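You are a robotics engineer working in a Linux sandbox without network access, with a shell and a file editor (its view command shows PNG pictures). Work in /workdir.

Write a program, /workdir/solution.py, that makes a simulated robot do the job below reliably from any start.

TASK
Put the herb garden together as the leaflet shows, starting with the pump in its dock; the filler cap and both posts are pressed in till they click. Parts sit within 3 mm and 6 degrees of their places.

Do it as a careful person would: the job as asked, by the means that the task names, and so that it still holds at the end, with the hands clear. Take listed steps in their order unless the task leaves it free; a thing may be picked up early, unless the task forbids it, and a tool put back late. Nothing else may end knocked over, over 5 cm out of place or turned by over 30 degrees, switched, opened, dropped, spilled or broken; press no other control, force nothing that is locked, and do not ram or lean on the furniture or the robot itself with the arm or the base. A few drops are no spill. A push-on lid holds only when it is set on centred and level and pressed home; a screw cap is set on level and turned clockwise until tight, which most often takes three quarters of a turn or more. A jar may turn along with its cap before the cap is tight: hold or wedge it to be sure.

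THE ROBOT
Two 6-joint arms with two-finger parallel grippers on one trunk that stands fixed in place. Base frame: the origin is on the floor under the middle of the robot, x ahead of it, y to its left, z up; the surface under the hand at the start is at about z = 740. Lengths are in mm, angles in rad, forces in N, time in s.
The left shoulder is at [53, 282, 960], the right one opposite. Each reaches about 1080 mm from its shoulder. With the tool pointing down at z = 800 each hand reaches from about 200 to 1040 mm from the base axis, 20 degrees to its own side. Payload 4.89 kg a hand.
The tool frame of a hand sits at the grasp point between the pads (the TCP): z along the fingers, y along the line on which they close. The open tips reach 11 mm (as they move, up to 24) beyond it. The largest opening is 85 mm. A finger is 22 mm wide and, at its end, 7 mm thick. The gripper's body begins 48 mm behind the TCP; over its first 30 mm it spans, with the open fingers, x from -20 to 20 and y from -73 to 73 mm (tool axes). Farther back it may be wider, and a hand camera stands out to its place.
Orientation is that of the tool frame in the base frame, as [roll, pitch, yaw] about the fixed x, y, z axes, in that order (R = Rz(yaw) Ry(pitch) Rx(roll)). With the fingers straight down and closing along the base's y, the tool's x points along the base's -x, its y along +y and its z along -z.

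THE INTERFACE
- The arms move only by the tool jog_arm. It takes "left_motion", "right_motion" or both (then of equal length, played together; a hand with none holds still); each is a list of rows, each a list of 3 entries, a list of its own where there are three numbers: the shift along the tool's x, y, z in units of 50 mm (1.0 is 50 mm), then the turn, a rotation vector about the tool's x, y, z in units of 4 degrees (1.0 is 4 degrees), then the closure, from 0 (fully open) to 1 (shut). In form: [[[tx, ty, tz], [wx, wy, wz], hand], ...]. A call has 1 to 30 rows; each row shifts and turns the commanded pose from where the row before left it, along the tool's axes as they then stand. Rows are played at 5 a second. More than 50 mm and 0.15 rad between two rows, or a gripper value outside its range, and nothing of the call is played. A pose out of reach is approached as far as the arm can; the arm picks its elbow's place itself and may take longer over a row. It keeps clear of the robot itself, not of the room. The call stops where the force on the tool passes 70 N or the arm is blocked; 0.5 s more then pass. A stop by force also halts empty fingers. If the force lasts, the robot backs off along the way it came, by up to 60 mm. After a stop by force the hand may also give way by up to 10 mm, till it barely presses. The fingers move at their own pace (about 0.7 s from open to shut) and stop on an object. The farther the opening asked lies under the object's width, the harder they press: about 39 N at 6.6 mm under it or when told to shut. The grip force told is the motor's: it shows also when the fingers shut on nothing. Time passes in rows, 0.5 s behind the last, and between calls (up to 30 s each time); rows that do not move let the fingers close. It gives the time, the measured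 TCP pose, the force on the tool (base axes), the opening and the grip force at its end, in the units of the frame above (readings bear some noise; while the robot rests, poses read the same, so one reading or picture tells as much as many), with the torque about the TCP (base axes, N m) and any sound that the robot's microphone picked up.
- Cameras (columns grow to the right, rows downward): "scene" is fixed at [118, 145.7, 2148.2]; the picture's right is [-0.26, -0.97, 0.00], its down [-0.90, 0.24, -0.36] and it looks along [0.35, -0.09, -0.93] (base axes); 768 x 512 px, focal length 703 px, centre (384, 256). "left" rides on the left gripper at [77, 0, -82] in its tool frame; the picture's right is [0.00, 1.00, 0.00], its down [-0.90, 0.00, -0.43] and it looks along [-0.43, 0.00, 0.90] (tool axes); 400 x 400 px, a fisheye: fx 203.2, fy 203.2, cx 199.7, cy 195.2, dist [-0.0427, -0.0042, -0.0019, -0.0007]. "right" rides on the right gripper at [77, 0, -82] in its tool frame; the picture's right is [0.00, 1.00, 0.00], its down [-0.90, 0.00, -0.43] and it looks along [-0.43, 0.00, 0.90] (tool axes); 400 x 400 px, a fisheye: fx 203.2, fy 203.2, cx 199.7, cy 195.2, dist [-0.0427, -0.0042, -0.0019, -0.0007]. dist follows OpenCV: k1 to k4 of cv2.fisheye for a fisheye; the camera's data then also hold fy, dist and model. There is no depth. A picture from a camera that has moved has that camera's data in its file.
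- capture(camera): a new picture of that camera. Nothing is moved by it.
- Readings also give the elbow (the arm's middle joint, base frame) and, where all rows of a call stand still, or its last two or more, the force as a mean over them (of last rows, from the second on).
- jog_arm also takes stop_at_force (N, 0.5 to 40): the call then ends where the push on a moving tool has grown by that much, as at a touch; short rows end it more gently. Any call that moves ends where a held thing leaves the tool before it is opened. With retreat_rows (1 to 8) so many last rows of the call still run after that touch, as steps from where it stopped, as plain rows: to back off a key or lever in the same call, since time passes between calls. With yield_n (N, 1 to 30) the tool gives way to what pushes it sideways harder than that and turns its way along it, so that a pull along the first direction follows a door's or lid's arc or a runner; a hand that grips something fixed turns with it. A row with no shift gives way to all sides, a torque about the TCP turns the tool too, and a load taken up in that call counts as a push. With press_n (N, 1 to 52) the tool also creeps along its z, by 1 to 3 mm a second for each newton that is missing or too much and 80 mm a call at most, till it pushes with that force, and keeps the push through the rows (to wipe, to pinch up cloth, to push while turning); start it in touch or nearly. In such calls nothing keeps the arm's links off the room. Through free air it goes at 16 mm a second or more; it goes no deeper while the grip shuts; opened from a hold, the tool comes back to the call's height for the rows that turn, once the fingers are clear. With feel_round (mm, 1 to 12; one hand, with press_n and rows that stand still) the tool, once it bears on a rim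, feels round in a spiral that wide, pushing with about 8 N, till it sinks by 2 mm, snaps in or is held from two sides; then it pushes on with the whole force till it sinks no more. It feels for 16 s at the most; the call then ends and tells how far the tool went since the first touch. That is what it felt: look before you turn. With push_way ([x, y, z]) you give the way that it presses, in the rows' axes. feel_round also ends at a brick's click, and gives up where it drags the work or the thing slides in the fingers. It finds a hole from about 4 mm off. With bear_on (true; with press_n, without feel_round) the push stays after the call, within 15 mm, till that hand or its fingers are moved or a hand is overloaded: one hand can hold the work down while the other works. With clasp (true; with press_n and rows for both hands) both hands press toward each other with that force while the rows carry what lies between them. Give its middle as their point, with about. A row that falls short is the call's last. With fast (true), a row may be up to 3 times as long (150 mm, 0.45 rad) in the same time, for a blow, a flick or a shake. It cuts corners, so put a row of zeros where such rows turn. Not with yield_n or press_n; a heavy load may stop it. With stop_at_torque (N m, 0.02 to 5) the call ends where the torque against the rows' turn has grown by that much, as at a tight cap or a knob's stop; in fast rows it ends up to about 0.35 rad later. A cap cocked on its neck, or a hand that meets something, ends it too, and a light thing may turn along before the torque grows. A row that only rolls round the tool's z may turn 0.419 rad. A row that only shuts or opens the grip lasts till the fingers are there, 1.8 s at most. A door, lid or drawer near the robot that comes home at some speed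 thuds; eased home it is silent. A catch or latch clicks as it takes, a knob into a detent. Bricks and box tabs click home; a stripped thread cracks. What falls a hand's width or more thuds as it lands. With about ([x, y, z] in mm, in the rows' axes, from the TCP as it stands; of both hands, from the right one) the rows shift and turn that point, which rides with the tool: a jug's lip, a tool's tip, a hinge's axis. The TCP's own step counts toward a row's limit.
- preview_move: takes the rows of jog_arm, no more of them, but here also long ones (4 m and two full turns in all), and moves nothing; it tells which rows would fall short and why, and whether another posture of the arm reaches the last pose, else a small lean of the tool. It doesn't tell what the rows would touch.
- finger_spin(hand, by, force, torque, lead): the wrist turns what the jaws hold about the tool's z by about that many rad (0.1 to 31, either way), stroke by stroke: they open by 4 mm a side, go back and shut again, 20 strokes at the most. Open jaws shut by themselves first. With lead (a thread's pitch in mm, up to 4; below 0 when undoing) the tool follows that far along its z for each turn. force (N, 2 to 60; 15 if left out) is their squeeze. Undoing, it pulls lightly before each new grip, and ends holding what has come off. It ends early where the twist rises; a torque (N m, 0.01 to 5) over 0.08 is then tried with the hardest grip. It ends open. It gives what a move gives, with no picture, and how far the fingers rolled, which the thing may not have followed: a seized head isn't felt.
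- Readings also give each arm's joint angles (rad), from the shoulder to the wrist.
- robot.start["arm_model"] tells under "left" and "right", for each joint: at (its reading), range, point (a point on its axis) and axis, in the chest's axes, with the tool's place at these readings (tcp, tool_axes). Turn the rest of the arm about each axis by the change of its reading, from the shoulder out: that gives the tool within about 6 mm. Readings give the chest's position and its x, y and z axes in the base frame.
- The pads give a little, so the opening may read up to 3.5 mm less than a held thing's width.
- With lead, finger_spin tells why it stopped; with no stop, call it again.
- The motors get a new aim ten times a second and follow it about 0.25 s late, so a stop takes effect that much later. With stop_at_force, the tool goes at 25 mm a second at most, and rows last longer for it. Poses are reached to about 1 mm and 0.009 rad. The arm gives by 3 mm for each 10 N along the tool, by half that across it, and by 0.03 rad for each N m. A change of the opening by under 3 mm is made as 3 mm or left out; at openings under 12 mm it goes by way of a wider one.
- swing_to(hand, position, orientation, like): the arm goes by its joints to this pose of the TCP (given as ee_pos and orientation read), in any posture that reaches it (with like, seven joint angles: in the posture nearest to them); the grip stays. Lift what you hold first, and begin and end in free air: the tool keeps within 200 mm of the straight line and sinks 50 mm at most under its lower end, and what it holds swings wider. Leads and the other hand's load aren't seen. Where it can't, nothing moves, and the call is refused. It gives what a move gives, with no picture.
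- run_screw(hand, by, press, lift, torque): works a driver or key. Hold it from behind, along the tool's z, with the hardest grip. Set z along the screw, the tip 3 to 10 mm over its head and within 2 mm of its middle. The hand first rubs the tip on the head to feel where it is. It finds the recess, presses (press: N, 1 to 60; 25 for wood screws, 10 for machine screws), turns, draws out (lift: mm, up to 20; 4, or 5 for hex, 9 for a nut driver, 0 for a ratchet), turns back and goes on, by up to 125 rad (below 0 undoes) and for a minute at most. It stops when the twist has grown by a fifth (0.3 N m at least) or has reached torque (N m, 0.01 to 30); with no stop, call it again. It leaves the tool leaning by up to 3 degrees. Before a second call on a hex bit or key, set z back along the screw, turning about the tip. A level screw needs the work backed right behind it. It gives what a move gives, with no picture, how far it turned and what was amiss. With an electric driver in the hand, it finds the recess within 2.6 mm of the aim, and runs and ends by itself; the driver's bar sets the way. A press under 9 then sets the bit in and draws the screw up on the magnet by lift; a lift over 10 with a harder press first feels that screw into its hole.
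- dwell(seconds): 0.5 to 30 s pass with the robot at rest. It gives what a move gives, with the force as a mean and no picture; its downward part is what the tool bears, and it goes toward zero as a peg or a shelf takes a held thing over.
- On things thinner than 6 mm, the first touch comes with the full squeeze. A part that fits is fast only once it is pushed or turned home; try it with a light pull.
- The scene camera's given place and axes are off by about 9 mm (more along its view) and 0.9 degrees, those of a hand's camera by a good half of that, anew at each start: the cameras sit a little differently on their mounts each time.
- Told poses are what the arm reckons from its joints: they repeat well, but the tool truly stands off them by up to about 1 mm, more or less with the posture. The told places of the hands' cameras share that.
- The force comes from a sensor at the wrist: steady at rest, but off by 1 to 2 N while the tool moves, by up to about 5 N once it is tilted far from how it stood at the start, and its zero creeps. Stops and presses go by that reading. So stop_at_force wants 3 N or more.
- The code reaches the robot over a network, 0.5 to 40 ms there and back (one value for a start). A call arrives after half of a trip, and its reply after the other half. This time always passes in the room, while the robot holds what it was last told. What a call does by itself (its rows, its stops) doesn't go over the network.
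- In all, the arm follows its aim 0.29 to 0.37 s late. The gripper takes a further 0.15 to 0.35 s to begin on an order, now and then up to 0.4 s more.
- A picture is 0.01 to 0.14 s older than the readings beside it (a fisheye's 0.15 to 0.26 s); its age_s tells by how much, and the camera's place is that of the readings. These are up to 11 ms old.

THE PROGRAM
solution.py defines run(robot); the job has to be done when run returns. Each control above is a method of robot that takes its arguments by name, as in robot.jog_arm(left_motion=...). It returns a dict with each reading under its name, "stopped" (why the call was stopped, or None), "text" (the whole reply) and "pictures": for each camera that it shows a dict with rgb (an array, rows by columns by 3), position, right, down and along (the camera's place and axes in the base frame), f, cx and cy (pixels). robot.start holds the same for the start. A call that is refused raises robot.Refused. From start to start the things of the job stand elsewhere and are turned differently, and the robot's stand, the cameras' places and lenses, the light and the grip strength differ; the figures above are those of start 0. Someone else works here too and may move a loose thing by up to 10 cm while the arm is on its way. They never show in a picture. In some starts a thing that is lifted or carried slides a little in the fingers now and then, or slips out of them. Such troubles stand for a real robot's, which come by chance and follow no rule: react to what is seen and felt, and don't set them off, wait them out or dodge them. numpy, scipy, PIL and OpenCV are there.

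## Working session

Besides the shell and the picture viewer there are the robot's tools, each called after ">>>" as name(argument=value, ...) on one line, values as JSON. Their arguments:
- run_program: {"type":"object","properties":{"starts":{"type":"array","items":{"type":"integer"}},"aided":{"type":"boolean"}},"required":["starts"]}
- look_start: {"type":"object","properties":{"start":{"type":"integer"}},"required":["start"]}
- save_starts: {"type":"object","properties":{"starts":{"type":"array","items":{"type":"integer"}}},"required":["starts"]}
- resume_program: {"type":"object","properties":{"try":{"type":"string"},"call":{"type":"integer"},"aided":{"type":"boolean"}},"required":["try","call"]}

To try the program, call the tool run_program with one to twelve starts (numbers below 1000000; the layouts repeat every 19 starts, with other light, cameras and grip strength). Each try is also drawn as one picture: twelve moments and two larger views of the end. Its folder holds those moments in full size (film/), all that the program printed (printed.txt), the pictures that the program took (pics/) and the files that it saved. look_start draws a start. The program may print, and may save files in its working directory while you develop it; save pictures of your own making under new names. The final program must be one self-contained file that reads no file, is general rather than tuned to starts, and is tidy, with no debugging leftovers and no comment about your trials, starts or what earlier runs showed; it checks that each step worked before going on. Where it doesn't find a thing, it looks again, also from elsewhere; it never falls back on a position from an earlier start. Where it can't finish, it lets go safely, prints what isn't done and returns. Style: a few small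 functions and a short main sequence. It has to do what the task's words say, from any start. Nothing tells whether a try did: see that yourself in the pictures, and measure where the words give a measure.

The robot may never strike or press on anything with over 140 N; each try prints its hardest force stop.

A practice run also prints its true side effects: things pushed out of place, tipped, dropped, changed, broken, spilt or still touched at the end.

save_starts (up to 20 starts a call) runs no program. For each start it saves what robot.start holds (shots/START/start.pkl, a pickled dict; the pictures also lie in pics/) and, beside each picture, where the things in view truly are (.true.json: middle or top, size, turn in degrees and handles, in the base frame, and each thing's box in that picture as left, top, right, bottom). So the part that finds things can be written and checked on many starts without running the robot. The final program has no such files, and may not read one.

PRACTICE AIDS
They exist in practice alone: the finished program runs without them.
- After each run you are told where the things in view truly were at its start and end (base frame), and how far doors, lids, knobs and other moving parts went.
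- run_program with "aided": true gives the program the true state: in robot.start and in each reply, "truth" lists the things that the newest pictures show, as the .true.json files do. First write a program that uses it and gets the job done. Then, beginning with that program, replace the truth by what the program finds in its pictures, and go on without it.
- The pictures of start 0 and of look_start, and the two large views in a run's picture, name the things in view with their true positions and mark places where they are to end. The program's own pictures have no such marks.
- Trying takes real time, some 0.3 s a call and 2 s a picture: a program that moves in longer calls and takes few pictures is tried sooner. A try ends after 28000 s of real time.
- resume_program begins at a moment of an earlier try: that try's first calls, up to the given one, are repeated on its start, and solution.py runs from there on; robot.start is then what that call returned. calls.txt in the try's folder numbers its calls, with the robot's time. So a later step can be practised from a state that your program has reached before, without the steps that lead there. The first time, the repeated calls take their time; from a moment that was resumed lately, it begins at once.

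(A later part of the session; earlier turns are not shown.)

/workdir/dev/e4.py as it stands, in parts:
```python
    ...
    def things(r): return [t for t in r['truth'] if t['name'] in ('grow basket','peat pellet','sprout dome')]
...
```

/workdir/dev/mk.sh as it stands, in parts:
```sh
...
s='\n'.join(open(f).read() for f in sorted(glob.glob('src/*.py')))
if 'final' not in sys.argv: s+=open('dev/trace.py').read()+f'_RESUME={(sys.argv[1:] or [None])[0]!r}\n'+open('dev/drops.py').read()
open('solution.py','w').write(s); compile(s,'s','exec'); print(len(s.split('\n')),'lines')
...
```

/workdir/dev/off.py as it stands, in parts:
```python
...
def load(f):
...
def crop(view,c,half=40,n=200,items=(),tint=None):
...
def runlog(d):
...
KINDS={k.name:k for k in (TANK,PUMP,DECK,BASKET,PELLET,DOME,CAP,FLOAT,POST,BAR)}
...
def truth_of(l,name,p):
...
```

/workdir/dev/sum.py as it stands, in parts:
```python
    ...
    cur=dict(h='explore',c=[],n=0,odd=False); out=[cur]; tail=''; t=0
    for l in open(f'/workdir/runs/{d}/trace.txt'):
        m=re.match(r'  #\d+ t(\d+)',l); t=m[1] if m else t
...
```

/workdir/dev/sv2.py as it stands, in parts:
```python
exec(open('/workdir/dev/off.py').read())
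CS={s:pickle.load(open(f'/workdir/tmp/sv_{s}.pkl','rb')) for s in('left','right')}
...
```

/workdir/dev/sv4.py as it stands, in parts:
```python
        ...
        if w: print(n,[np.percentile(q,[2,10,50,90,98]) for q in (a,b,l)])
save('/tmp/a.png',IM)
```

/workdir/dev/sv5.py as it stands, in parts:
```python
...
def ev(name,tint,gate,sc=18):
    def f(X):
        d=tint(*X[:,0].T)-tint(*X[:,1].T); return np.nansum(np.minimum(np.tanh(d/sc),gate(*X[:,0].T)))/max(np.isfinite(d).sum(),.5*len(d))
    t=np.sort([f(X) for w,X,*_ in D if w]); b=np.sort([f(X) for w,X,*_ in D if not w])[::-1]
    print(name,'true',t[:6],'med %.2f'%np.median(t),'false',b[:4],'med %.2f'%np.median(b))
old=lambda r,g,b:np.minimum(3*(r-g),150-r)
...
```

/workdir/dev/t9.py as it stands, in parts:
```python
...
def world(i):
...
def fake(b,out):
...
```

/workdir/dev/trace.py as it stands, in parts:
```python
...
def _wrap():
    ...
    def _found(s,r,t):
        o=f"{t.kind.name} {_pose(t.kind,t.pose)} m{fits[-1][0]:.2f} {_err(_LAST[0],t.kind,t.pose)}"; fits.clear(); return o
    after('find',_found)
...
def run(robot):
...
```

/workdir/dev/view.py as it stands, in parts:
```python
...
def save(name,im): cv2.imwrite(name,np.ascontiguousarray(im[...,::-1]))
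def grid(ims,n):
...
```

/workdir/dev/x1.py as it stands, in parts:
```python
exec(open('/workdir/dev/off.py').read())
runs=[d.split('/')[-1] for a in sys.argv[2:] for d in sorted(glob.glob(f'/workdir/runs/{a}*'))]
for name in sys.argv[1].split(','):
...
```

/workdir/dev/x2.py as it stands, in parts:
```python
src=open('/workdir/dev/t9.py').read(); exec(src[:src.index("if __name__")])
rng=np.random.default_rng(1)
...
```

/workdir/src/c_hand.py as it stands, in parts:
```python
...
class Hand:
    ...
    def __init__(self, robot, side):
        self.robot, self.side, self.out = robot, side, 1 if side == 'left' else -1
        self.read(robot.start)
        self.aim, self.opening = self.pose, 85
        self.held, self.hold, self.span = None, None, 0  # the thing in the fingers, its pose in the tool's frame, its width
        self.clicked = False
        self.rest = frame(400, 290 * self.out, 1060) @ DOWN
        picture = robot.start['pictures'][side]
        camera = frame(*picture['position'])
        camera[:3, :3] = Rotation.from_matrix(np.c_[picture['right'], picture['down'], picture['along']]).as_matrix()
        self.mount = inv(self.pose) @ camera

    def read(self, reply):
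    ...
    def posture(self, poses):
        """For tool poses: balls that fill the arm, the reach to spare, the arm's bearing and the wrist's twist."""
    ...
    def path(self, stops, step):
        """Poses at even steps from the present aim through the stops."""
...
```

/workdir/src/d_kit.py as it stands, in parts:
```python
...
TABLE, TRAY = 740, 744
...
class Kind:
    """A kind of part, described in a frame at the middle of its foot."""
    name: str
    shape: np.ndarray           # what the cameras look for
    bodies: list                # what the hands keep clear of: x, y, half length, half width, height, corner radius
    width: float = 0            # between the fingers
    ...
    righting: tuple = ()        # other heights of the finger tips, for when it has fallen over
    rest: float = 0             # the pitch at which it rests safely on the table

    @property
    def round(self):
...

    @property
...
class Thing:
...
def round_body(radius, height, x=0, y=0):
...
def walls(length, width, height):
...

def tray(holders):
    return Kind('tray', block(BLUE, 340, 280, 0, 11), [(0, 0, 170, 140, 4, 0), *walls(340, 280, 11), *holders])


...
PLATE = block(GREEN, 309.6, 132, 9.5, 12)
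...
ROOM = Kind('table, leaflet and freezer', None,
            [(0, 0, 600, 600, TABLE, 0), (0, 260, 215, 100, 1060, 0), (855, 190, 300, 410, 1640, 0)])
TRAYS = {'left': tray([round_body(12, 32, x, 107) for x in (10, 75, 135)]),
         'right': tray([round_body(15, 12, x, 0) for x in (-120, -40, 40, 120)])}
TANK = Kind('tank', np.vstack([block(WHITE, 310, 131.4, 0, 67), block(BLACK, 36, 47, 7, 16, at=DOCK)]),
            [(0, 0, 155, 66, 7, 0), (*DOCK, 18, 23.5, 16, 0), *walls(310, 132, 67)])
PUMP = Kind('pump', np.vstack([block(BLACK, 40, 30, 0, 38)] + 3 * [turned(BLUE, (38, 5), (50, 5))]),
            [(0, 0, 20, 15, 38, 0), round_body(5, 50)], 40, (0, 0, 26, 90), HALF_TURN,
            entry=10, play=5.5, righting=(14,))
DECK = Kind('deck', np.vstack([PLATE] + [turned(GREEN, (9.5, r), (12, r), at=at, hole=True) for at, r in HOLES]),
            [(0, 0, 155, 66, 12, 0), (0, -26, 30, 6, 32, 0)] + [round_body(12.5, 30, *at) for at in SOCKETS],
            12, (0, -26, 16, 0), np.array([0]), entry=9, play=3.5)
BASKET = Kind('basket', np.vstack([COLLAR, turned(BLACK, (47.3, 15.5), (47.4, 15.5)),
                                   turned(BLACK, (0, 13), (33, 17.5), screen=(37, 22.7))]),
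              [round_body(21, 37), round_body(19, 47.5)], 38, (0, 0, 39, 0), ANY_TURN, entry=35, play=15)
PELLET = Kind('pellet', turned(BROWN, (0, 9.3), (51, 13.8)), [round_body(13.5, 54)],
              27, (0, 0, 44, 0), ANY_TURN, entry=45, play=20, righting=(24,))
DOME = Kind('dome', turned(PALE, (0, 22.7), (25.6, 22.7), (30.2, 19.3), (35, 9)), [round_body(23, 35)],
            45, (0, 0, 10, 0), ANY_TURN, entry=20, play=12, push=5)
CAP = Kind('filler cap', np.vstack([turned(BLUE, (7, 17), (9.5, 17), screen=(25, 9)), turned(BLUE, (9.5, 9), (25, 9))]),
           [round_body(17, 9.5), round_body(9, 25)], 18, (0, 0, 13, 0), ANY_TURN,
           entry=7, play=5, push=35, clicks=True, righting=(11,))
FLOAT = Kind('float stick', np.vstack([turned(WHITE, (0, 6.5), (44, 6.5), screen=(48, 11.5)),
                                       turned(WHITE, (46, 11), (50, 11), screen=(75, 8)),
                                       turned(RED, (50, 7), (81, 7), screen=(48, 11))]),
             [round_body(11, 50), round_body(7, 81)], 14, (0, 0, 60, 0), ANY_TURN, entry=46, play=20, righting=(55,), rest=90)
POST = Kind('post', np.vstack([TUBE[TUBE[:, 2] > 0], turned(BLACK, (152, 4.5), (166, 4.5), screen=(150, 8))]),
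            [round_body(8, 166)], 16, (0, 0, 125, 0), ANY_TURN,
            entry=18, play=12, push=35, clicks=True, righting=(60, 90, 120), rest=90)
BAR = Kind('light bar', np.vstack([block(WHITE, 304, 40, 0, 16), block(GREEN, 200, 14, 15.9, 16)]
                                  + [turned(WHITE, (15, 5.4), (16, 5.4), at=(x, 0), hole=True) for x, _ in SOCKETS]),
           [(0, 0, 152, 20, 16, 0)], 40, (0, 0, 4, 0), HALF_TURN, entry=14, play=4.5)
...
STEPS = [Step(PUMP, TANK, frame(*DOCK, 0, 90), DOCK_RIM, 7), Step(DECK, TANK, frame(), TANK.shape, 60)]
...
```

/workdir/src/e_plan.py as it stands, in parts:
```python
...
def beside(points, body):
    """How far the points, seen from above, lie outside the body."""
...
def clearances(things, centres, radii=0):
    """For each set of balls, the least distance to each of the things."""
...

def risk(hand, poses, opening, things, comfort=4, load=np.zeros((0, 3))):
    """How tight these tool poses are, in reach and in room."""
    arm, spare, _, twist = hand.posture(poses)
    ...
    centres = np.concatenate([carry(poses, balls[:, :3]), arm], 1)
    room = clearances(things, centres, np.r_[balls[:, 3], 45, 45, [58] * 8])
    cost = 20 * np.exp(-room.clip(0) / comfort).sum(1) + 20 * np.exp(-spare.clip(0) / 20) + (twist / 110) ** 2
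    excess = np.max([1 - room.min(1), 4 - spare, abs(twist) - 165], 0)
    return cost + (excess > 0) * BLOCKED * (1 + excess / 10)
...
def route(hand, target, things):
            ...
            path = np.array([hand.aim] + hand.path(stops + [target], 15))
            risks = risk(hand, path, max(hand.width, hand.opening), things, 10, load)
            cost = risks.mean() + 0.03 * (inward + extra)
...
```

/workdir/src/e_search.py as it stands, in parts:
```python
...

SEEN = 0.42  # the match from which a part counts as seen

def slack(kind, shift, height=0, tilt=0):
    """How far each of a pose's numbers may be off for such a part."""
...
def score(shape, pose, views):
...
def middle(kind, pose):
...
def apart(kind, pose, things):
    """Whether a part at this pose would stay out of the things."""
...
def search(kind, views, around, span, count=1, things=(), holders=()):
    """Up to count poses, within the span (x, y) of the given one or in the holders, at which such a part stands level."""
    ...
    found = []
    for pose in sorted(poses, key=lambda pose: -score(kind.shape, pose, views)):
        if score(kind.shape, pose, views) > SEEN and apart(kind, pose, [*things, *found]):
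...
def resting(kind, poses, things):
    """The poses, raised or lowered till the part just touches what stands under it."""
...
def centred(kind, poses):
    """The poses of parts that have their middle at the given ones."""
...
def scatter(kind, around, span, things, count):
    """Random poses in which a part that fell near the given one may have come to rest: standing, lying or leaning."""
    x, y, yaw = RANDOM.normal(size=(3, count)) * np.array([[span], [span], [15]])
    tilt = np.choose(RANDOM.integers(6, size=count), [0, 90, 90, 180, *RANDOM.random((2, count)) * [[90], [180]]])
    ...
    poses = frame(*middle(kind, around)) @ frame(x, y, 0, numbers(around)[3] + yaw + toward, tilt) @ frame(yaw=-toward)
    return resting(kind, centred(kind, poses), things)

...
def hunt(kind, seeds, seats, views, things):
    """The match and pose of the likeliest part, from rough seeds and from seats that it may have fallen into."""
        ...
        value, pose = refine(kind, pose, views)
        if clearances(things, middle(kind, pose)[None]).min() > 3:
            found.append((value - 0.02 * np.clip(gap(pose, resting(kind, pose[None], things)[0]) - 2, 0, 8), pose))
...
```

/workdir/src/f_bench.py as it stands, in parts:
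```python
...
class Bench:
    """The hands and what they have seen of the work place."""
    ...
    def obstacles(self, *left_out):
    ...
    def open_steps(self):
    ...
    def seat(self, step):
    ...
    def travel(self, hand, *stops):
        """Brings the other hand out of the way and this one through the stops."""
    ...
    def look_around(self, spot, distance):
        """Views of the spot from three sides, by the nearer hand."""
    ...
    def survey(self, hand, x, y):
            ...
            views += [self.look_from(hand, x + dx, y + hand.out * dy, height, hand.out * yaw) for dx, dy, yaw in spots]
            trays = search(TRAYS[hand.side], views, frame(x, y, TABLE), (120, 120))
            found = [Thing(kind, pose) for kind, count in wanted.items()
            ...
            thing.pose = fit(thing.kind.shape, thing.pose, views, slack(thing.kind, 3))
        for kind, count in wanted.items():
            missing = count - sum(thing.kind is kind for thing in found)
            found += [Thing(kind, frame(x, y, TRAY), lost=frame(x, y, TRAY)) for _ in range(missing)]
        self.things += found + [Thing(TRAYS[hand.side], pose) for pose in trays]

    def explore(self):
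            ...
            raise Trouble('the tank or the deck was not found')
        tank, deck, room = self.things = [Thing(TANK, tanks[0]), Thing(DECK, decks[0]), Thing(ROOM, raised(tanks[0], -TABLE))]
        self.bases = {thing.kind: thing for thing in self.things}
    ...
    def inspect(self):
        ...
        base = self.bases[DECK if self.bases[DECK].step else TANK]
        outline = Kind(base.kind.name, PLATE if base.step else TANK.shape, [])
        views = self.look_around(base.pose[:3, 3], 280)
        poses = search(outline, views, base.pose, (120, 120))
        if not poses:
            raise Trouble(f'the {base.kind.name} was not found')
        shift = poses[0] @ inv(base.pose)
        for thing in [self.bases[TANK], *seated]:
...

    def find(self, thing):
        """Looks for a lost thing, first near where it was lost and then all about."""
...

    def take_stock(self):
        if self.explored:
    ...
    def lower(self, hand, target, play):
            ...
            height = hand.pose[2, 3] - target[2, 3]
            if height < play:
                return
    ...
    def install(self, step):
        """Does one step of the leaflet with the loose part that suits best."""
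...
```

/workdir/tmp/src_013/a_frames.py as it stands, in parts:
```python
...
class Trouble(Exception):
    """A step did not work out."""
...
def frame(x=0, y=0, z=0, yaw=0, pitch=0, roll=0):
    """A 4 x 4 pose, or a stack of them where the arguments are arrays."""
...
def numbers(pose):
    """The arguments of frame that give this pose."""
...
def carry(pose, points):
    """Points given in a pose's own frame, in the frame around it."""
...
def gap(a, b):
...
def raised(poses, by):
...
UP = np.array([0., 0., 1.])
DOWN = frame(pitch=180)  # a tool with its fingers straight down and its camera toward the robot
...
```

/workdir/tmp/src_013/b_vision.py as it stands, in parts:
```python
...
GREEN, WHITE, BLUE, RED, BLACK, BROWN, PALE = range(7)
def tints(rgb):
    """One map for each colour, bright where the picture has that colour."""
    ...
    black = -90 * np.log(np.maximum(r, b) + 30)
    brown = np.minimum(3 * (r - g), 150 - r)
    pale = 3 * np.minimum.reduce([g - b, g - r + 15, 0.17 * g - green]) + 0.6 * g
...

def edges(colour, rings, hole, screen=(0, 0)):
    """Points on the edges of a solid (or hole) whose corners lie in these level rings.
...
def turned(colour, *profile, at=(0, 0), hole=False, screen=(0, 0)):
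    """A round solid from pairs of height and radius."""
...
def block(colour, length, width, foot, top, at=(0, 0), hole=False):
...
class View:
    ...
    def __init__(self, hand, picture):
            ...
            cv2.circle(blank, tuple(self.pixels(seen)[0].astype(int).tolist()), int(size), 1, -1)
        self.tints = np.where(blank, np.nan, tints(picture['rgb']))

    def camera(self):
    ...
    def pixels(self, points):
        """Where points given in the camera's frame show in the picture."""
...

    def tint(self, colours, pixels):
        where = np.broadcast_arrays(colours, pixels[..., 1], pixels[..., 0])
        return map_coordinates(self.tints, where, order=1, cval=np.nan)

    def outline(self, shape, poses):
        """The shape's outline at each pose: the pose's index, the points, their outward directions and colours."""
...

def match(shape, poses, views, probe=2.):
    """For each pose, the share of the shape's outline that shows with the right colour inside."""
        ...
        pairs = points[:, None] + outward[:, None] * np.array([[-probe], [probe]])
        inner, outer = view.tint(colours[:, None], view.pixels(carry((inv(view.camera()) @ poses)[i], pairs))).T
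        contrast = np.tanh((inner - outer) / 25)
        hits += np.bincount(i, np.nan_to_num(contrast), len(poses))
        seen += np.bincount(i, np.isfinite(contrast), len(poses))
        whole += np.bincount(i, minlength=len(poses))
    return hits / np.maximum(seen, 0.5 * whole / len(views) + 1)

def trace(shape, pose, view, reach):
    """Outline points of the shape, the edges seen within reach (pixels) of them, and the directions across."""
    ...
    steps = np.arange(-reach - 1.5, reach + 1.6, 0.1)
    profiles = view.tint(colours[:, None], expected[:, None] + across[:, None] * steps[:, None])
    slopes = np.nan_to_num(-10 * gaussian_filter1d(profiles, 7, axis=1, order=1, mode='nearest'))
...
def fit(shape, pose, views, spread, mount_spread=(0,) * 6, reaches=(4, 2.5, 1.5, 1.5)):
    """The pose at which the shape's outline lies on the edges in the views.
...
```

```bash
cd /workdir && cat > dev/ck.py <<'Q'
exec(open('/workdir/dev/off.py').read())
# refit all logged locate views: score and error by kind and mode
from collections import defaultdict
R=defaultdict(list)
for d in [d.split('/')[-1] for a in sys.argv[2:] for d in sorted(glob.glob(f'/workdir/runs/{a}*'))]:
    L=runlog(d); seen=set()
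    for i,l in enumerate(L):
        if 'confirm' not in l: continue
        n,part,p0,p=l['confirm']; k=KINDS[n]
        if sys.argv[1]!='all' and n not in sys.argv[1].split(','): continue
        m='mate' if not part else 'loose' if 'take' in l['name'] else 'seated'
        if (m,l['step']) in seen or p0[2,2]<.99: continue
        seen.add((m,l['step'])); shape=k.shape if part else STEPS[l['step']].mate; big=part and k.size>100
        if not part and n in('pellet','dome') and d<'013': continue
        v=l['view']; q=fit(shape,p0,[v],slack(k,2,2*big,1*big)); t=part and truth_of(l,n,q)
        R[n,m].append((score(shape,q,[v]),norm(np.array(t['centre'][:2])-middle(k,q)[:2]) if t else np.nan,f"{d[2:].replace('_start','.')}#{i}"))
for key,v in sorted(R.items()):
    v.sort(); e=np.array([x[1] for x in v]); e=e[np.isfinite(e)]
    print(*key,len(v),*[f'{x[0]:.2f}({x[2]})' for x in v[:3]],'med %.2f'%np.median([x[0] for x in v]),'err med %.2f max %.1f'%(np.median(e),e.max()) if len(e) else '')
Q
export OMP_NUM_THREADS=1; python dev/ck.py all 013 014 > tmp/ck0.txt; cat tmp/ck0.txt
python - <<'Q'
def sub(f,a,b):
    s=open(f).read(); assert s.count(a)==1,(f,a,s.count(a)); open(f,'w').write(s.replace(a,b))
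v='src/b_vision.py'
sub(v,"brown = np.minimum(3 * (r - g), 150 - r)","brown = np.minimum(300 * (r - g - 1) / (g + 20), 150 - r)")
sub(v,'''def edges(''','''def passes(rgb):
    """One map for each colour, 0 where the picture can't have that colour and else 1."""
    r, g, b = rgb.astype(float).transpose(2, 0, 1)
    maps = np.ones((7, *r.shape))
    maps[BROWN] = (g < 120) & (b > 0.66 * g - 6) & (r > 1.15 * g - 4)
    maps[PALE] = (g < 200) & (r < 1.25 * g + 3) & (r > 0.78 * g - 3)
    return maps


def edges(''')
sub(v,"""        self.tints = np.where(blank, np.nan, tints(picture['rgb']))
""","""        self.tints, self.passes = np.where(blank, np.nan, tints(picture['rgb'])), passes(picture['rgb'])
""")
sub(v,'''    def tint(self, colours, pixels):
        where = np.broadcast_arrays(colours, pixels[..., 1], pixels[..., 0])
        return map_coordinates(self.tints, where, order=1, cval=np.nan)

''','')
sub(v,'''def edges(''','''def sample(maps, colours, pixels, order=1):
    return map_coordinates(maps, np.broadcast_arrays(colours, pixels[..., 1], pixels[..., 0]), order=order, cval=np.nan)


def edges(''')
sub(v,"probe=2.)","probe=2.5)")
sub(v,'''        inner, outer = view.tint(colours[:, None], view.pixels(carry((inv(view.camera()) @ poses)[i], pairs))).T
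        contrast = np.tanh((inner - outer) / 25)
''','''        pixels = view.pixels(carry((inv(view.camera()) @ poses)[i], pairs))
        inner, outer = sample(view.tints, colours[:, None], pixels).T
        contrast = np.minimum(np.tanh((inner - outer) / 18), sample(view.passes, colours, pixels[:, 0], 0))
''')
sub(v,"np.maximum(seen, 0.5 * whole / len(views) + 1)","np.maximum(seen, whole * min(0.5, 1.7 / len(views)) + 1)")
sub(v,"view.tint(colours[:, None], expected","sample(view.tints, colours[:, None], expected")
Q
echo; python dev/ck.py all 013 014
```

```text
basket loose 36 -0.05(4.0#62) 0.81(4.7#47) 0.82(4.2#36) med 0.93 err med 0.57 max 1.2
basket mate 36 0.62(4.2#32) 0.63(3.2#32) 0.69(4.2#35) med 0.88 
basket seated 36 0.83(3.2#37) 0.83(4.2#37) 0.84(3.2#31) med 0.92 err med 0.60 max 1.2
deck loose 10 0.85(4.12#20) 0.86(3.3#19) 0.87(4.2#20) med 0.88 err med 0.60 max 2.5
deck mate 10 0.88(3.0#18) 0.88(3.3#18) 0.88(3.2#19) med 0.89 
deck seated 9 0.80(3.0#20) 0.81(3.2#21) 0.81(4.0#42) med 0.82 err med 0.87 max 2.7
dome loose 31 0.23(4.7#84) 0.71(3.2#130) 0.76(4.7#82) med 0.91 err med 0.73 max 5.4
dome mate 31 0.71(3.2#86) 0.72(3.3#74) 0.73(3.3#49) med 0.86 
dome seated 13 0.83(3.3#104) 0.93(3.2#128) 0.93(3.3#87) med 0.96 err med 0.36 max 1.2
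filler cap loose 5 0.60(4.0#143) 0.64(4.9#83) 0.68(4.12#59) med 0.68 
filler cap mate 5 0.86(3.2#132) 0.93(3.3#105) 0.93(4.0#142) med 0.93 
float stick loose 4 0.87(3.3#108) 0.87(4.0#145) 0.87(4.12#61) med 0.87 err med 0.99 max 1.8
float stick mate 4 0.91(3.3#107) 0.91(4.0#144) 0.93(4.12#60) med 0.92 
float stick seated 4 0.86(4.12#62) 0.87(4.0#146) 0.88(4.9#86) med 0.87 err med 1.03 max 1.9
light bar loose 2 0.97(4.0#175) 0.98(4.9#92) med 0.97 err med 1.92 max 2.3
light bar mate 2 0.76(4.9#91) 0.84(4.0#174) med 0.80 
light bar seated 2 0.95(4.0#176) 0.96(4.9#93) med 0.95 err med 1.07 max 1.3
pellet loose 36 0.84(3.5#39) 0.96(4.12#39) 0.97(3.5#42) med 1.00 err med 0.68 max 1.4
pellet mate 36 0.75(3.5#44) 0.78(3.2#44) 0.80(3.3#40) med 0.90 
pellet seated 36 0.76(3.3#48) 0.84(3.3#45) 0.89(4.2#43) med 0.95 err med 0.58 max 1.4
post loose 7 -0.01(4.12#66) 0.57(4.0#150) 0.63(4.12#64) med 0.94 
post mate 7 0.70(3.3#110) 0.75(4.0#147) 0.78(4.12#63) med 0.87 
pump loose 10 0.77(4.7#28) 0.78(4.0#16) 0.78(3.0#16) med 0.84 err med 1.03 max 1.5
pump mate 10 0.52(4.5#16) 0.54(4.0#15) 0.55(3.5#16) med 0.58 
pump seated 10 0.75(3.2#18) 0.75(4.2#18) 0.78(4.0#39) med 0.86 err med 0.70 max 1.3

basket loose 36 -0.08(4.0#62) 0.82(4.7#47) 0.83(4.2#36) med 0.95 err med 0.57 max 1.2
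basket mate 36 0.77(4.2#32) 0.77(3.2#32) 0.83(4.2#35) med 0.96 
basket seated 36 0.84(4.2#37) 0.86(3.2#37) 0.86(3.2#34) med 0.96 err med 0.60 max 1.2
deck loose 10 0.95(4.12#20) 0.96(3.3#19) 0.96(4.0#41) med 0.96 err med 0.60 max 2.5
deck mate 10 0.88(3.0#18) 0.88(3.3#18) 0.89(4.5#19) med 0.90 
deck seated 9 0.92(4.7#32) 0.92(3.2#21) 0.93(4.2#21) med 0.93 err med 0.87 max 2.7
dome loose 31 0.27(4.7#84) 0.86(3.2#87) 0.90(3.2#130) med 0.98 err med 0.73 max 5.4
dome mate 31 0.69(3.3#74) 0.69(3.3#49) 0.76(3.2#86) med 0.94 
dome seated 13 0.91(3.3#104) 0.99(3.2#128) 0.99(3.3#87) med 0.99 err med 0.36 max 1.2
filler cap loose 5 0.65(4.0#143) 0.70(4.9#83) 0.72(3.3#106) med 0.72 
filler cap mate 5 0.94(3.2#132) 0.98(3.3#105) 0.98(4.0#142) med 0.98 
float stick loose 4 0.68(4.12#61) 0.73(3.3#108) 0.73(4.0#145) med 0.73 err med 0.99 max 1.8
float stick mate 4 0.97(3.3#107) 0.98(4.0#144) 0.98(4.12#60) med 0.98 
float stick seated 4 0.65(4.12#62) 0.71(4.0#146) 0.73(4.9#86) med 0.72 err med 1.03 max 1.9
light bar loose 2 0.99(4.0#175) 1.00(4.9#92) med 0.99 err med 1.92 max 2.3
light bar mate 2 0.85(4.9#91) 0.88(4.0#174) med 0.86 
light bar seated 2 0.98(4.0#176) 0.99(4.9#93) med 0.99 err med 1.07 max 1.3
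pellet loose 36 0.93(3.5#39) 0.98(4.12#39) 0.99(3.5#42) med 1.00 err med 0.67 max 1.5
pellet mate 36 0.70(3.5#44) 0.78(3.2#44) 0.79(3.5#41) med 0.95 
pellet seated 36 0.90(3.3#48) 0.92(3.3#45) 0.97(4.0#119) med 1.00 err med 0.58 max 1.3
post loose 7 -0.10(4.12#66) 0.68(4.0#150) 0.68(4.12#64) med 0.84 
post mate 7 0.85(3.3#110) 0.90(4.0#147) 0.91(4.12#63) med 0.96 
pump loose 10 0.79(4.0#16) 0.79(3.0#16) 0.79(4.12#15) med 0.83 err med 1.03 max 1.5
pump mate 10 0.59(4.5#16) 0.62(3.5#16) 0.63(4.2#16) med 0.66 
pump seated 10 0.84(3.2#18) 0.84(4.2#18) 0.84(4.0#39) med 0.87 err med 0.70 max 1.3
```

```bash
cd /workdir && grep -B1 -m1 "HEARD thud" runs/014_start9/trace.txt | cut -c1-300; grep -E "HUNT|^FIND" runs/014_start9/trace.txt | cut -c1-120; grep -E "HUNT|^FIND" runs/014_start0/trace.txt | cut -c1-120 | sed -n 7,12p; grep -h "left the tool" runs/014_start*/trace.txt | cut -c1-330 | sed 's/lag.*HELD/ /; s/STOP.*row/row/' | cut -c1-230; python dev/sum.py 014 | grep -o "push[-0-9.]*" | tr '\n' ' '
```

```text
TAKE pump left pitch -0 plan l15
  #40 t118 l put/travel/move n26 [646.6 -65.1 829.8   0.3  -0.    0.2] lag[ 0.2 -0.3 15.7] w0.0 F[-0.3 -0.1 -0.2] HELD [646.2 -64.9 780.7] true-est [ -0.3   1.  -40.7] tilt 0 yaw -0.3 STOP stopped in row 24 (left hand): the held thing left the tool; the commanded pose is now the measured one HEARD t
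HUNT 0.98 [646.3 -64.5 765.8] tilt 0
HUNT 0.05 [633.7 -56.7 760.1] tilt 120
HUNT 0.52 [646.3 -64.5 765.8] tilt 0
HUNT 0.06 [612.1 372.6 769. ] tilt 0
HUNT 0.95 [ 677.9 -132.5  765.6] tilt 0
HUNT 1.01 [ 677.9 -132.4  765.2] tilt 0
FIND pump [ 677.9 -132.4  765.2] tilt 0 m1.01 true-est [ 0.1  0.4 -0.2] tilt 0 yaw 1.1
HUNT 0.84 [ 630.  -297.   767.5] tilt 0
HUNT 0.94 [ 629.8 -297.1  767.4] tilt 0
FIND basket [ 629.8 -297.1  767.4] tilt 0 m0.94 true-est [0.2 0.1 0.6] tilt 0
HUNT 0.74 [ 612.4 -233.9  760. ] tilt 76
HUNT 0.47 [ 612.6 -234.4  760.1] tilt 80
FIND basket [ 612.6 -234.4  760.1] tilt 80 m0.47 true-est [-0.6  0.4  1.9] tilt 77
  #43 t123 l bring/take/move n8 [564.5 412.6 885.3  93.4  -9.9   0. ]   [564.3 414.8 835.6] true-est [ -2.4  -1.8 -91.6] tilt 0 yaw -3.4 row 5 (left hand): the held thing left the tool; the commanded pose is now the measured one 
  #143 t412 r bring/take/move n7 [ 568.8 -220.8  930.3   10.1  -10.     0. ]   [ 570.4 -220.5  867. ] true-est [  41.6  -13.5 -128.7] tilt 77 row 7 (right hand): the held thing left the tool; the commanded pose is now the measured
  #226 t652 r bring/take/move n7 [ 752.8 -270.9  930.2   -0.    -0.     0. ]   [ 752.7 -270.9  868.1] true-est [   1.3   -0.1 -123.8] tilt 0 row 7 (right hand): the held thing left the tool; the commanded pose is now the measured 
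  #287 t825 r bring/take/move n7 [ 594.7 -336.4  913.2  -10.   -10.1    0.3]   [ 596.5 -336.3  844.1] true-est [   8.6   26.5 -109.1] tilt 98 row 5 (right hand): the held thing left the tool; the commanded pose is now the measured
  #400 t1181 r bring/take/move n7 [ 838.  -371.3  930.7  -20.2  -10.2    0. ]   [ 839.9 -372.   861.1] true-est [   1.1    1.  -117.1] tilt 0 row 6 (right hand): the held thing left the tool; the commanded pose is now the measured
  #71 t211 l bring/take/move n8 [847.9 186.4 924.    5.2 -39.8  -0.2]   [854.1 212.9 882.2] true-est [  -1.1  -24.  -138.2] tilt 0 yaw 0.9 row 6 (left hand): the held thing left the tool; the commanded pose is now the measured one
  #40 t118 l put/travel/move n26 [646.6 -65.1 829.8   0.3  -0.    0.2]   [646.2 -64.9 780.7] true-est [ -0.3   1.  -40.7] tilt 0 yaw -0.3 row 24 (left hand): the held thing left the tool; the commanded pose is now the measured one
push-0.1 push-0.3 push-0.3 push-0.2 push0.3 push0.3 push0.1 push0.3 push-1.7 push-0.4 push-0.5 push-0.9 push-0.2 push-0.2 push-0.2 
```

```bash
cd /workdir && cat > dev/y1.py <<'Q'
exec(open('/workdir/dev/off.py').read())
_K={k.name:k for k in (TANK,ROOM,PUMP,DECK,BASKET,PELLET,DOME,CAP,FLOAT,POST,BAR)}; _K.update(TRAYS)
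class Rb: pass
def bench_at(d,i):
    l=pickle.load(open(f'/workdir/runs/{d}/log.pkl','rb'))[i]; rb=Rb(); rb.start=pickle.load(open('/workdir/shots/0/start.pkl','rb')); b=Bench(rb)
    b.things=[Thing(_K[k],p,None if s is None else STEPS[s],lo) for k,p,s,lo in l['things']]; b.bases={t.kind:t for t in b.things if t.kind in(TANK,DECK,ROOM)}
    return b
if __name__=='__main__':
    b=bench_at('014_start5',31); h=b.left; h.aim=frame(849.4,162.4,900.4,-173.6,29.9)@DOWN; h.opening=h.width=85
    print(h.posture(h.aim[None])[1:],risk(h,h.aim[None],85,b.obstacles(),10))
    for up_ in(0,1):
        e=frame(*numbers(h.aim@DOWN)[:4])@DOWN if up_ else h.aim
        p=np.array(h.path([frame(-90,20,160)@e,h.rest],15)); print(h.posture(p)[1][:14].round(),h.posture(p)[3][:14].round(),risk(h,p,85,b.obstacles(),10)[:14].round())
Q
python dev/y1.py
```

```text
(array([186.61]), array([-11.35]), array([-164.49])) [2.24]
[191. 196. 200. 204. 208. 212. 215. 217. 220. 222. 224. 225. 226. 228.] [-165. -165. -165. -165. -165. -165. -165. -165. -165. -165. -165. -165. -165. -158.] [2. 2. 2. 2. 2. 2. 2. 2. 2. 2. 2. 2. 2. 2.]
[184. 181. 177. 172. 166. 160. 153. 146. 138. 130. 121. 112. 103. 116.] [-164. -164. -164. -164. -164. -164. -164. -164. -165. -165. -165. -165. -165. -159.] [   2.    2.    2.    2.    2.    2.    2.    2.    2.    2.    2. 1009. 1031.    2.]
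```

```bash
cd /workdir && cat > dev/y2.py <<'Q'
exec(open('/workdir/dev/off.py').read())
# y2.py RUN:n ... : the close views of the n-th FIND of a run, with the found pose drawn in
import re
ims=[]
for a in sys.argv[1:]:
    d,n=a.split(':'); L=runlog(d); pics=[]; k=0
    for l in open(f'/workdir/runs/{d}/trace.txt'):
        m=re.search(r' pic (\d+)',l)
        if m: pics.append(int(m[1]))
        if l.startswith('FIND'):
            if k==int(n): break
            k+=1
    name=l[5:l.index(' [')]; kind=KINDS[name]; c=np.array(l.split('[')[1].split(']')[0].split(),float); j=pics[-1]
    nxt=L[j+1]['things'] if j+1<len(L) else []
    pose=min((p for kk,p,_,_ in nxt if kk==name),key=lambda p:norm(middle(kind,p)-c))
    for i in pics[-6:]:
        v=L[i]['view']; im=crop(v,c,max(45,kind.height*.65,kind.size*1.2),190,[(kind.shape,pose)]); cv2.putText(im,f"{i} {score(kind.shape,pose,[v]):.2f}",(2,12),0,.4,(255,255,0),1); ims.append(im)
save('/tmp/a.png',grid(ims,6))
Q
python dev/y2.py 014_start0:3 014_start0:5 014_start0:6 014_start0:8
```

```text
(no output)
```

View /tmp/a.png

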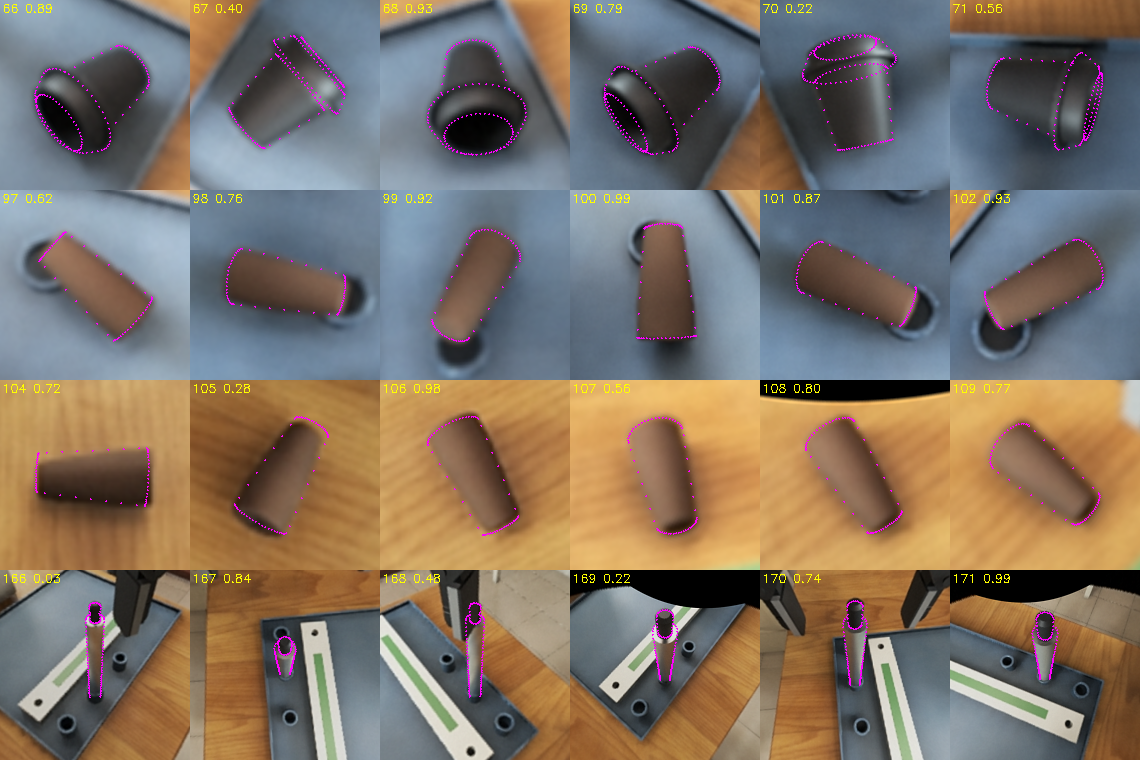

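```bash
cd /workdir && cat > dev/ed.py <<'Q'
def sub(f,a,b):
    f=F.get(f,f); s=open(f).read(); assert s.count(a)==1,(f,a,s.count(a)); open(f,'w').write(s.replace(a,b))
def between(f,a,b,new):
    f=F.get(f,f); s=open(f).read(); i=s.index(a); j=s.index(b,i) if b else len(s); open(f,'w').write(s[:i]+new+s[j:])
F=dict(a='src/a_frames.py',v='src/b_vision.py',h='src/c_hand.py',k='src/d_kit.py',p='src/e_plan.py',s='src/e_search.py',b='src/f_bench.py',t='dev/trace.py')
Q
python - <<'Q'
exec(open('dev/ed.py').read())
sub('k',"turned(BLACK, (47.3, 15.5), (47.4, 15.5))","turned(BLACK, (47.3, 15.5), (47.4, 15.5), screen=(47.2, 1000))")
sub('k',"""def tray(holders):
    return Kind('tray', block(BLUE, 340, 280, 0, 11), [(0, 0, 170, 140, 4, 0), *walls(340, 280, 11), *holders])
""","""def tray(places, radius, height):
    bodies = [(0, 0, 170, 140, 4, 0), *walls(340, 280, 11)] + [round_body(radius, height, *place) for place in places]
    return Kind('tray', block(BLUE, 340, 280, 0, 11), bodies, holders=[frame(*place, TRAY - TABLE) for place in places])
""")
between('k',"TRAYS = ","TANK = ","""PARKED = Kind('resting arm', None, [(0, 0, 110, 110, 450, 110)])
TRAYS = {'left': tray([(x, 107) for x in (10, 75, 135)], 12, 32), 'right': tray([(x, 0) for x in (-120, -40, 40, 120)], 15, 12)}
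""")
sub('k',"""rests safely on the table
""","""rests safely on the table
    holders: list = ()          # where parts may stand in it
""")
sub('h',"frame(400, 290 * self.out, 1060)","frame(370, 400 * self.out, 1080)")
sub('p',"comfort=4, load=np.zeros((0, 3))):","comfort=4, load=np.zeros((0, 3)), travel=162):")
sub('p','''"""How tight these tool poses are, in reach and in room."""''','''"""How tight these tool poses are, in room, in reach and in the wrist's travel."""''')
sub('p',"    room = clearances(things, centres,","    other = Thing(PARKED, frame(*hand.rest[:3, 3] * (1, -1, 1) - 20 * UP))\n    room = clearances([*things, other], centres,")
sub('p',"abs(twist) - 165","abs(twist) - travel")
sub('p',"things, 10, load)","things, 10, load, 178)")
sub('s',"SEEN = 0.42  # the match from which a part counts as seen","SEEN, SURE = 0.42, 0.6  # the matches from which a part counts as seen, and as seen beyond doubt")
sub('s',"    for pose in sorted(poses, key=lambda pose: -score(kind.shape, pose, views)):","    for pose in sorted(poses, key=lambda pose: -score(kind.shape, pose, views) - 0.15 * any(gap(pose, at) < 6 for at in holders)):")
sub('s',"[[span], [span], [15]]","[[span], [span], [15 if kind.size > 100 else 180]]")
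sub('s',"    return resting(kind, centred(kind, poses), things)","    poses = resting(kind, centred(kind, poses), things)\n    return poses[poses[:, 2, 3] < TABLE + 250]")
sub('s',"if clearances(things, middle(kind, pose)[None]).min() > 3:","if apart(kind, pose, things):")
between('b',"            trays = search(TRAYS","        for kind, count in wanted.items():\n            missing",'''            trays, found = search(TRAYS[hand.side], views, frame(x, y, TABLE), (120, 120)), []
            holders = [tray.pose @ place for tray in trays for place in tray.kind.holders]
            for kind, count in wanted.items():
                found += search(kind, views, frame(x, y, TRAY), (260, 210), count, self.things + found, holders * kind.round)
            if trays and sum(score(thing.kind.shape, thing.pose, views) > SURE for thing in found) == sum(wanted.values()):
                break
        for thing in found:
            on_tray = all(beside(carry(inv(tray.pose), thing.pose[None, :3, 3]), tray.kind.bodies[0]) < 0 for tray in trays)
            thing.pose[2, 3] = TRAY if on_tray else TABLE
            thing.pose = fit(thing.kind.shape, thing.pose, views, slack(thing.kind, 3))
''')
sub('b',"self.things += found + [Thing(TRAYS[hand.side], pose) for pose in trays]","self.things += found + trays")
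sub('b',"[Thing(TANK, tanks[0]), Thing(DECK, decks[0]), Thing(ROOM, raised(tanks[0], -TABLE))]","[*tanks, *decks, Thing(ROOM, raised(tanks[0].pose, -TABLE))]")
sub('b',"""        poses = search(outline, views, base.pose, (120, 120))
        if not poses:""","""        found = search(outline, views, base.pose, (120, 120))
        if not found:""")
sub('b',"shift = poses[0] @","shift = found[0].pose @")
sub('b',"outline = Kind(base.kind.name, PLATE if base.step else TANK.shape, [])","outline = Kind(base.kind.name, PLATE if base.step else TANK.shape, base.kind.bodies)")
between('b',"    def find(self","    def take_stock",'''    def examine(self, kind, pose, seats):
        """The match and pose of a part that seems to be at about this pose, from close views."""
        others = self.obstacles()
        self.things.append(Thing(kind, pose))
        try:
            views = self.look_around(middle(kind, pose), max(150, 1.4 * kind.size, kind.height))
        finally:
            self.things.pop()
        return hunt(kind, np.vstack([[pose], scatter(kind, pose, 6, others, 6000)]), seats, views, others)

    def find(self, thing):
        """Looks for a lost thing: near where it was lost, then farther about, then about where it last stood."""
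        kind, others, best = thing.kind, self.obstacles(), (SEEN, None)
        seats = [thing.pose] + [self.seat(step) for step in self.open_steps() if step.kind is kind]
        for near, span, distance in ((thing.lost, 55, 260), (thing.lost, 140, 400), (thing.pose, 140, 400)):
            views = self.look_around(np.r_[middle(kind, near)[:2], TRAY + 30], distance)
            value, pose = hunt(kind, scatter(kind, near, span, others, 60000), seats, views, others)
            if value > 0.8 * SEEN:
                best = max(best, self.examine(kind, pose, seats), key=lambda entry: entry[0])
            if best[0] > SURE:
                break
        if best[1] is None:
            raise Trouble(f'the {kind.name} was not found')
        thing.pose, thing.lost = best[1], None

''')
sub('b',"if height < play:","if height < play or hand.clicked:")
sub('t',"m{fits[-1][0]:.2f}","m{max(f[0] for f in fits if f[1] is not None and gap(f[1],t.pose)<.01):.2f}")
Q
cat > dev/prof.py <<'Q'
src=open('/workdir/dev/t9.py').read(); exec(src[:src.index("if __name__")])
import cProfile,pstats
b=world(12); out=[]; fake(b,out)
def go():
    for step in STEPS:
        if any(t.kind is step.kind and not t.step for t in b.things): b.install(step)
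cProfile.run('go()','/tmp/prof'); print(''.join(out)); pstats.Stats('/tmp/prof').sort_stats('cumtime').print_stats(14)
Q
python dev/prof.py | cut -c1-150 | grep -v "^$"; grep -h "^real" runs/014*/trace.txt
```

```text
l-0/14r-0/26l-30/31r-10/23r-10/22r-0/21r-10/22r-10/30r-10/29r-10/29r-10/28r-10/27r-20/32r-20/36r-10/27l-30/32l-10/17(41°205)l-60/42l-20/22l-20/40r-20/
Sat Dec 26 04:47:29 2026    /tmp/prof
         12414416 function calls (12414170 primitive calls) in 45.221 seconds
   Ordered by: cumulative time
   List reduced from 198 to 14 due to restriction <14>
   ncalls  tottime  percall  cumtime  percall filename:lineno(function)
        1    0.000    0.000   45.221   45.221 {built-in method builtins.exec}
        1    0.000    0.000   45.221   45.221 <string>:1(<module>)
        1    0.000    0.000   45.221   45.221 /workdir/dev/prof.py:4(go)
       19    0.000    0.000   45.221    2.380 /workdir/src/f_bench.py:301(install)
       19    0.001    0.000   45.209    2.379 /workdir/src/f_bench.py:276(bring)
     4577    0.244    0.000   43.025    0.009 /workdir/src/e_plan.py:26(risk)
     4589    6.647    0.001   40.722    0.009 /workdir/src/e_plan.py:13(clearances)
     2076    0.024    0.000   33.205    0.016 /workdir/src/e_plan.py:47(work_risk)
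       54    0.033    0.001   32.495    0.602 /workdir/src/e_plan.py:79(plan)
   253570    7.173    0.000   30.088    0.000 /workdir/src/e_plan.py:6(beside)
   844008   20.139    0.000   20.139    0.000 {method 'reduce' of 'numpy.ufunc' objects}
       21    0.000    0.000   18.967    0.903 /workdir/src/f_bench.py:251(relay)
      959    0.012    0.000   14.213    0.015 /workdir/src/e_plan.py:72(release)
   254046    0.094    0.000   13.825    0.000 {method 'max' of 'numpy.ndarray' objects}
real 1512.4939126968384 cpu 414.340235457
real 1133.5060613155365 cpu 222.258204063
real 1927.9296295642853 cpu 808.342211415
real 408.8581259250641 cpu 113.765352138
real 1678.2839822769165 cpu 580.606495506
real 927.1545956134796 cpu 190.194055099
```

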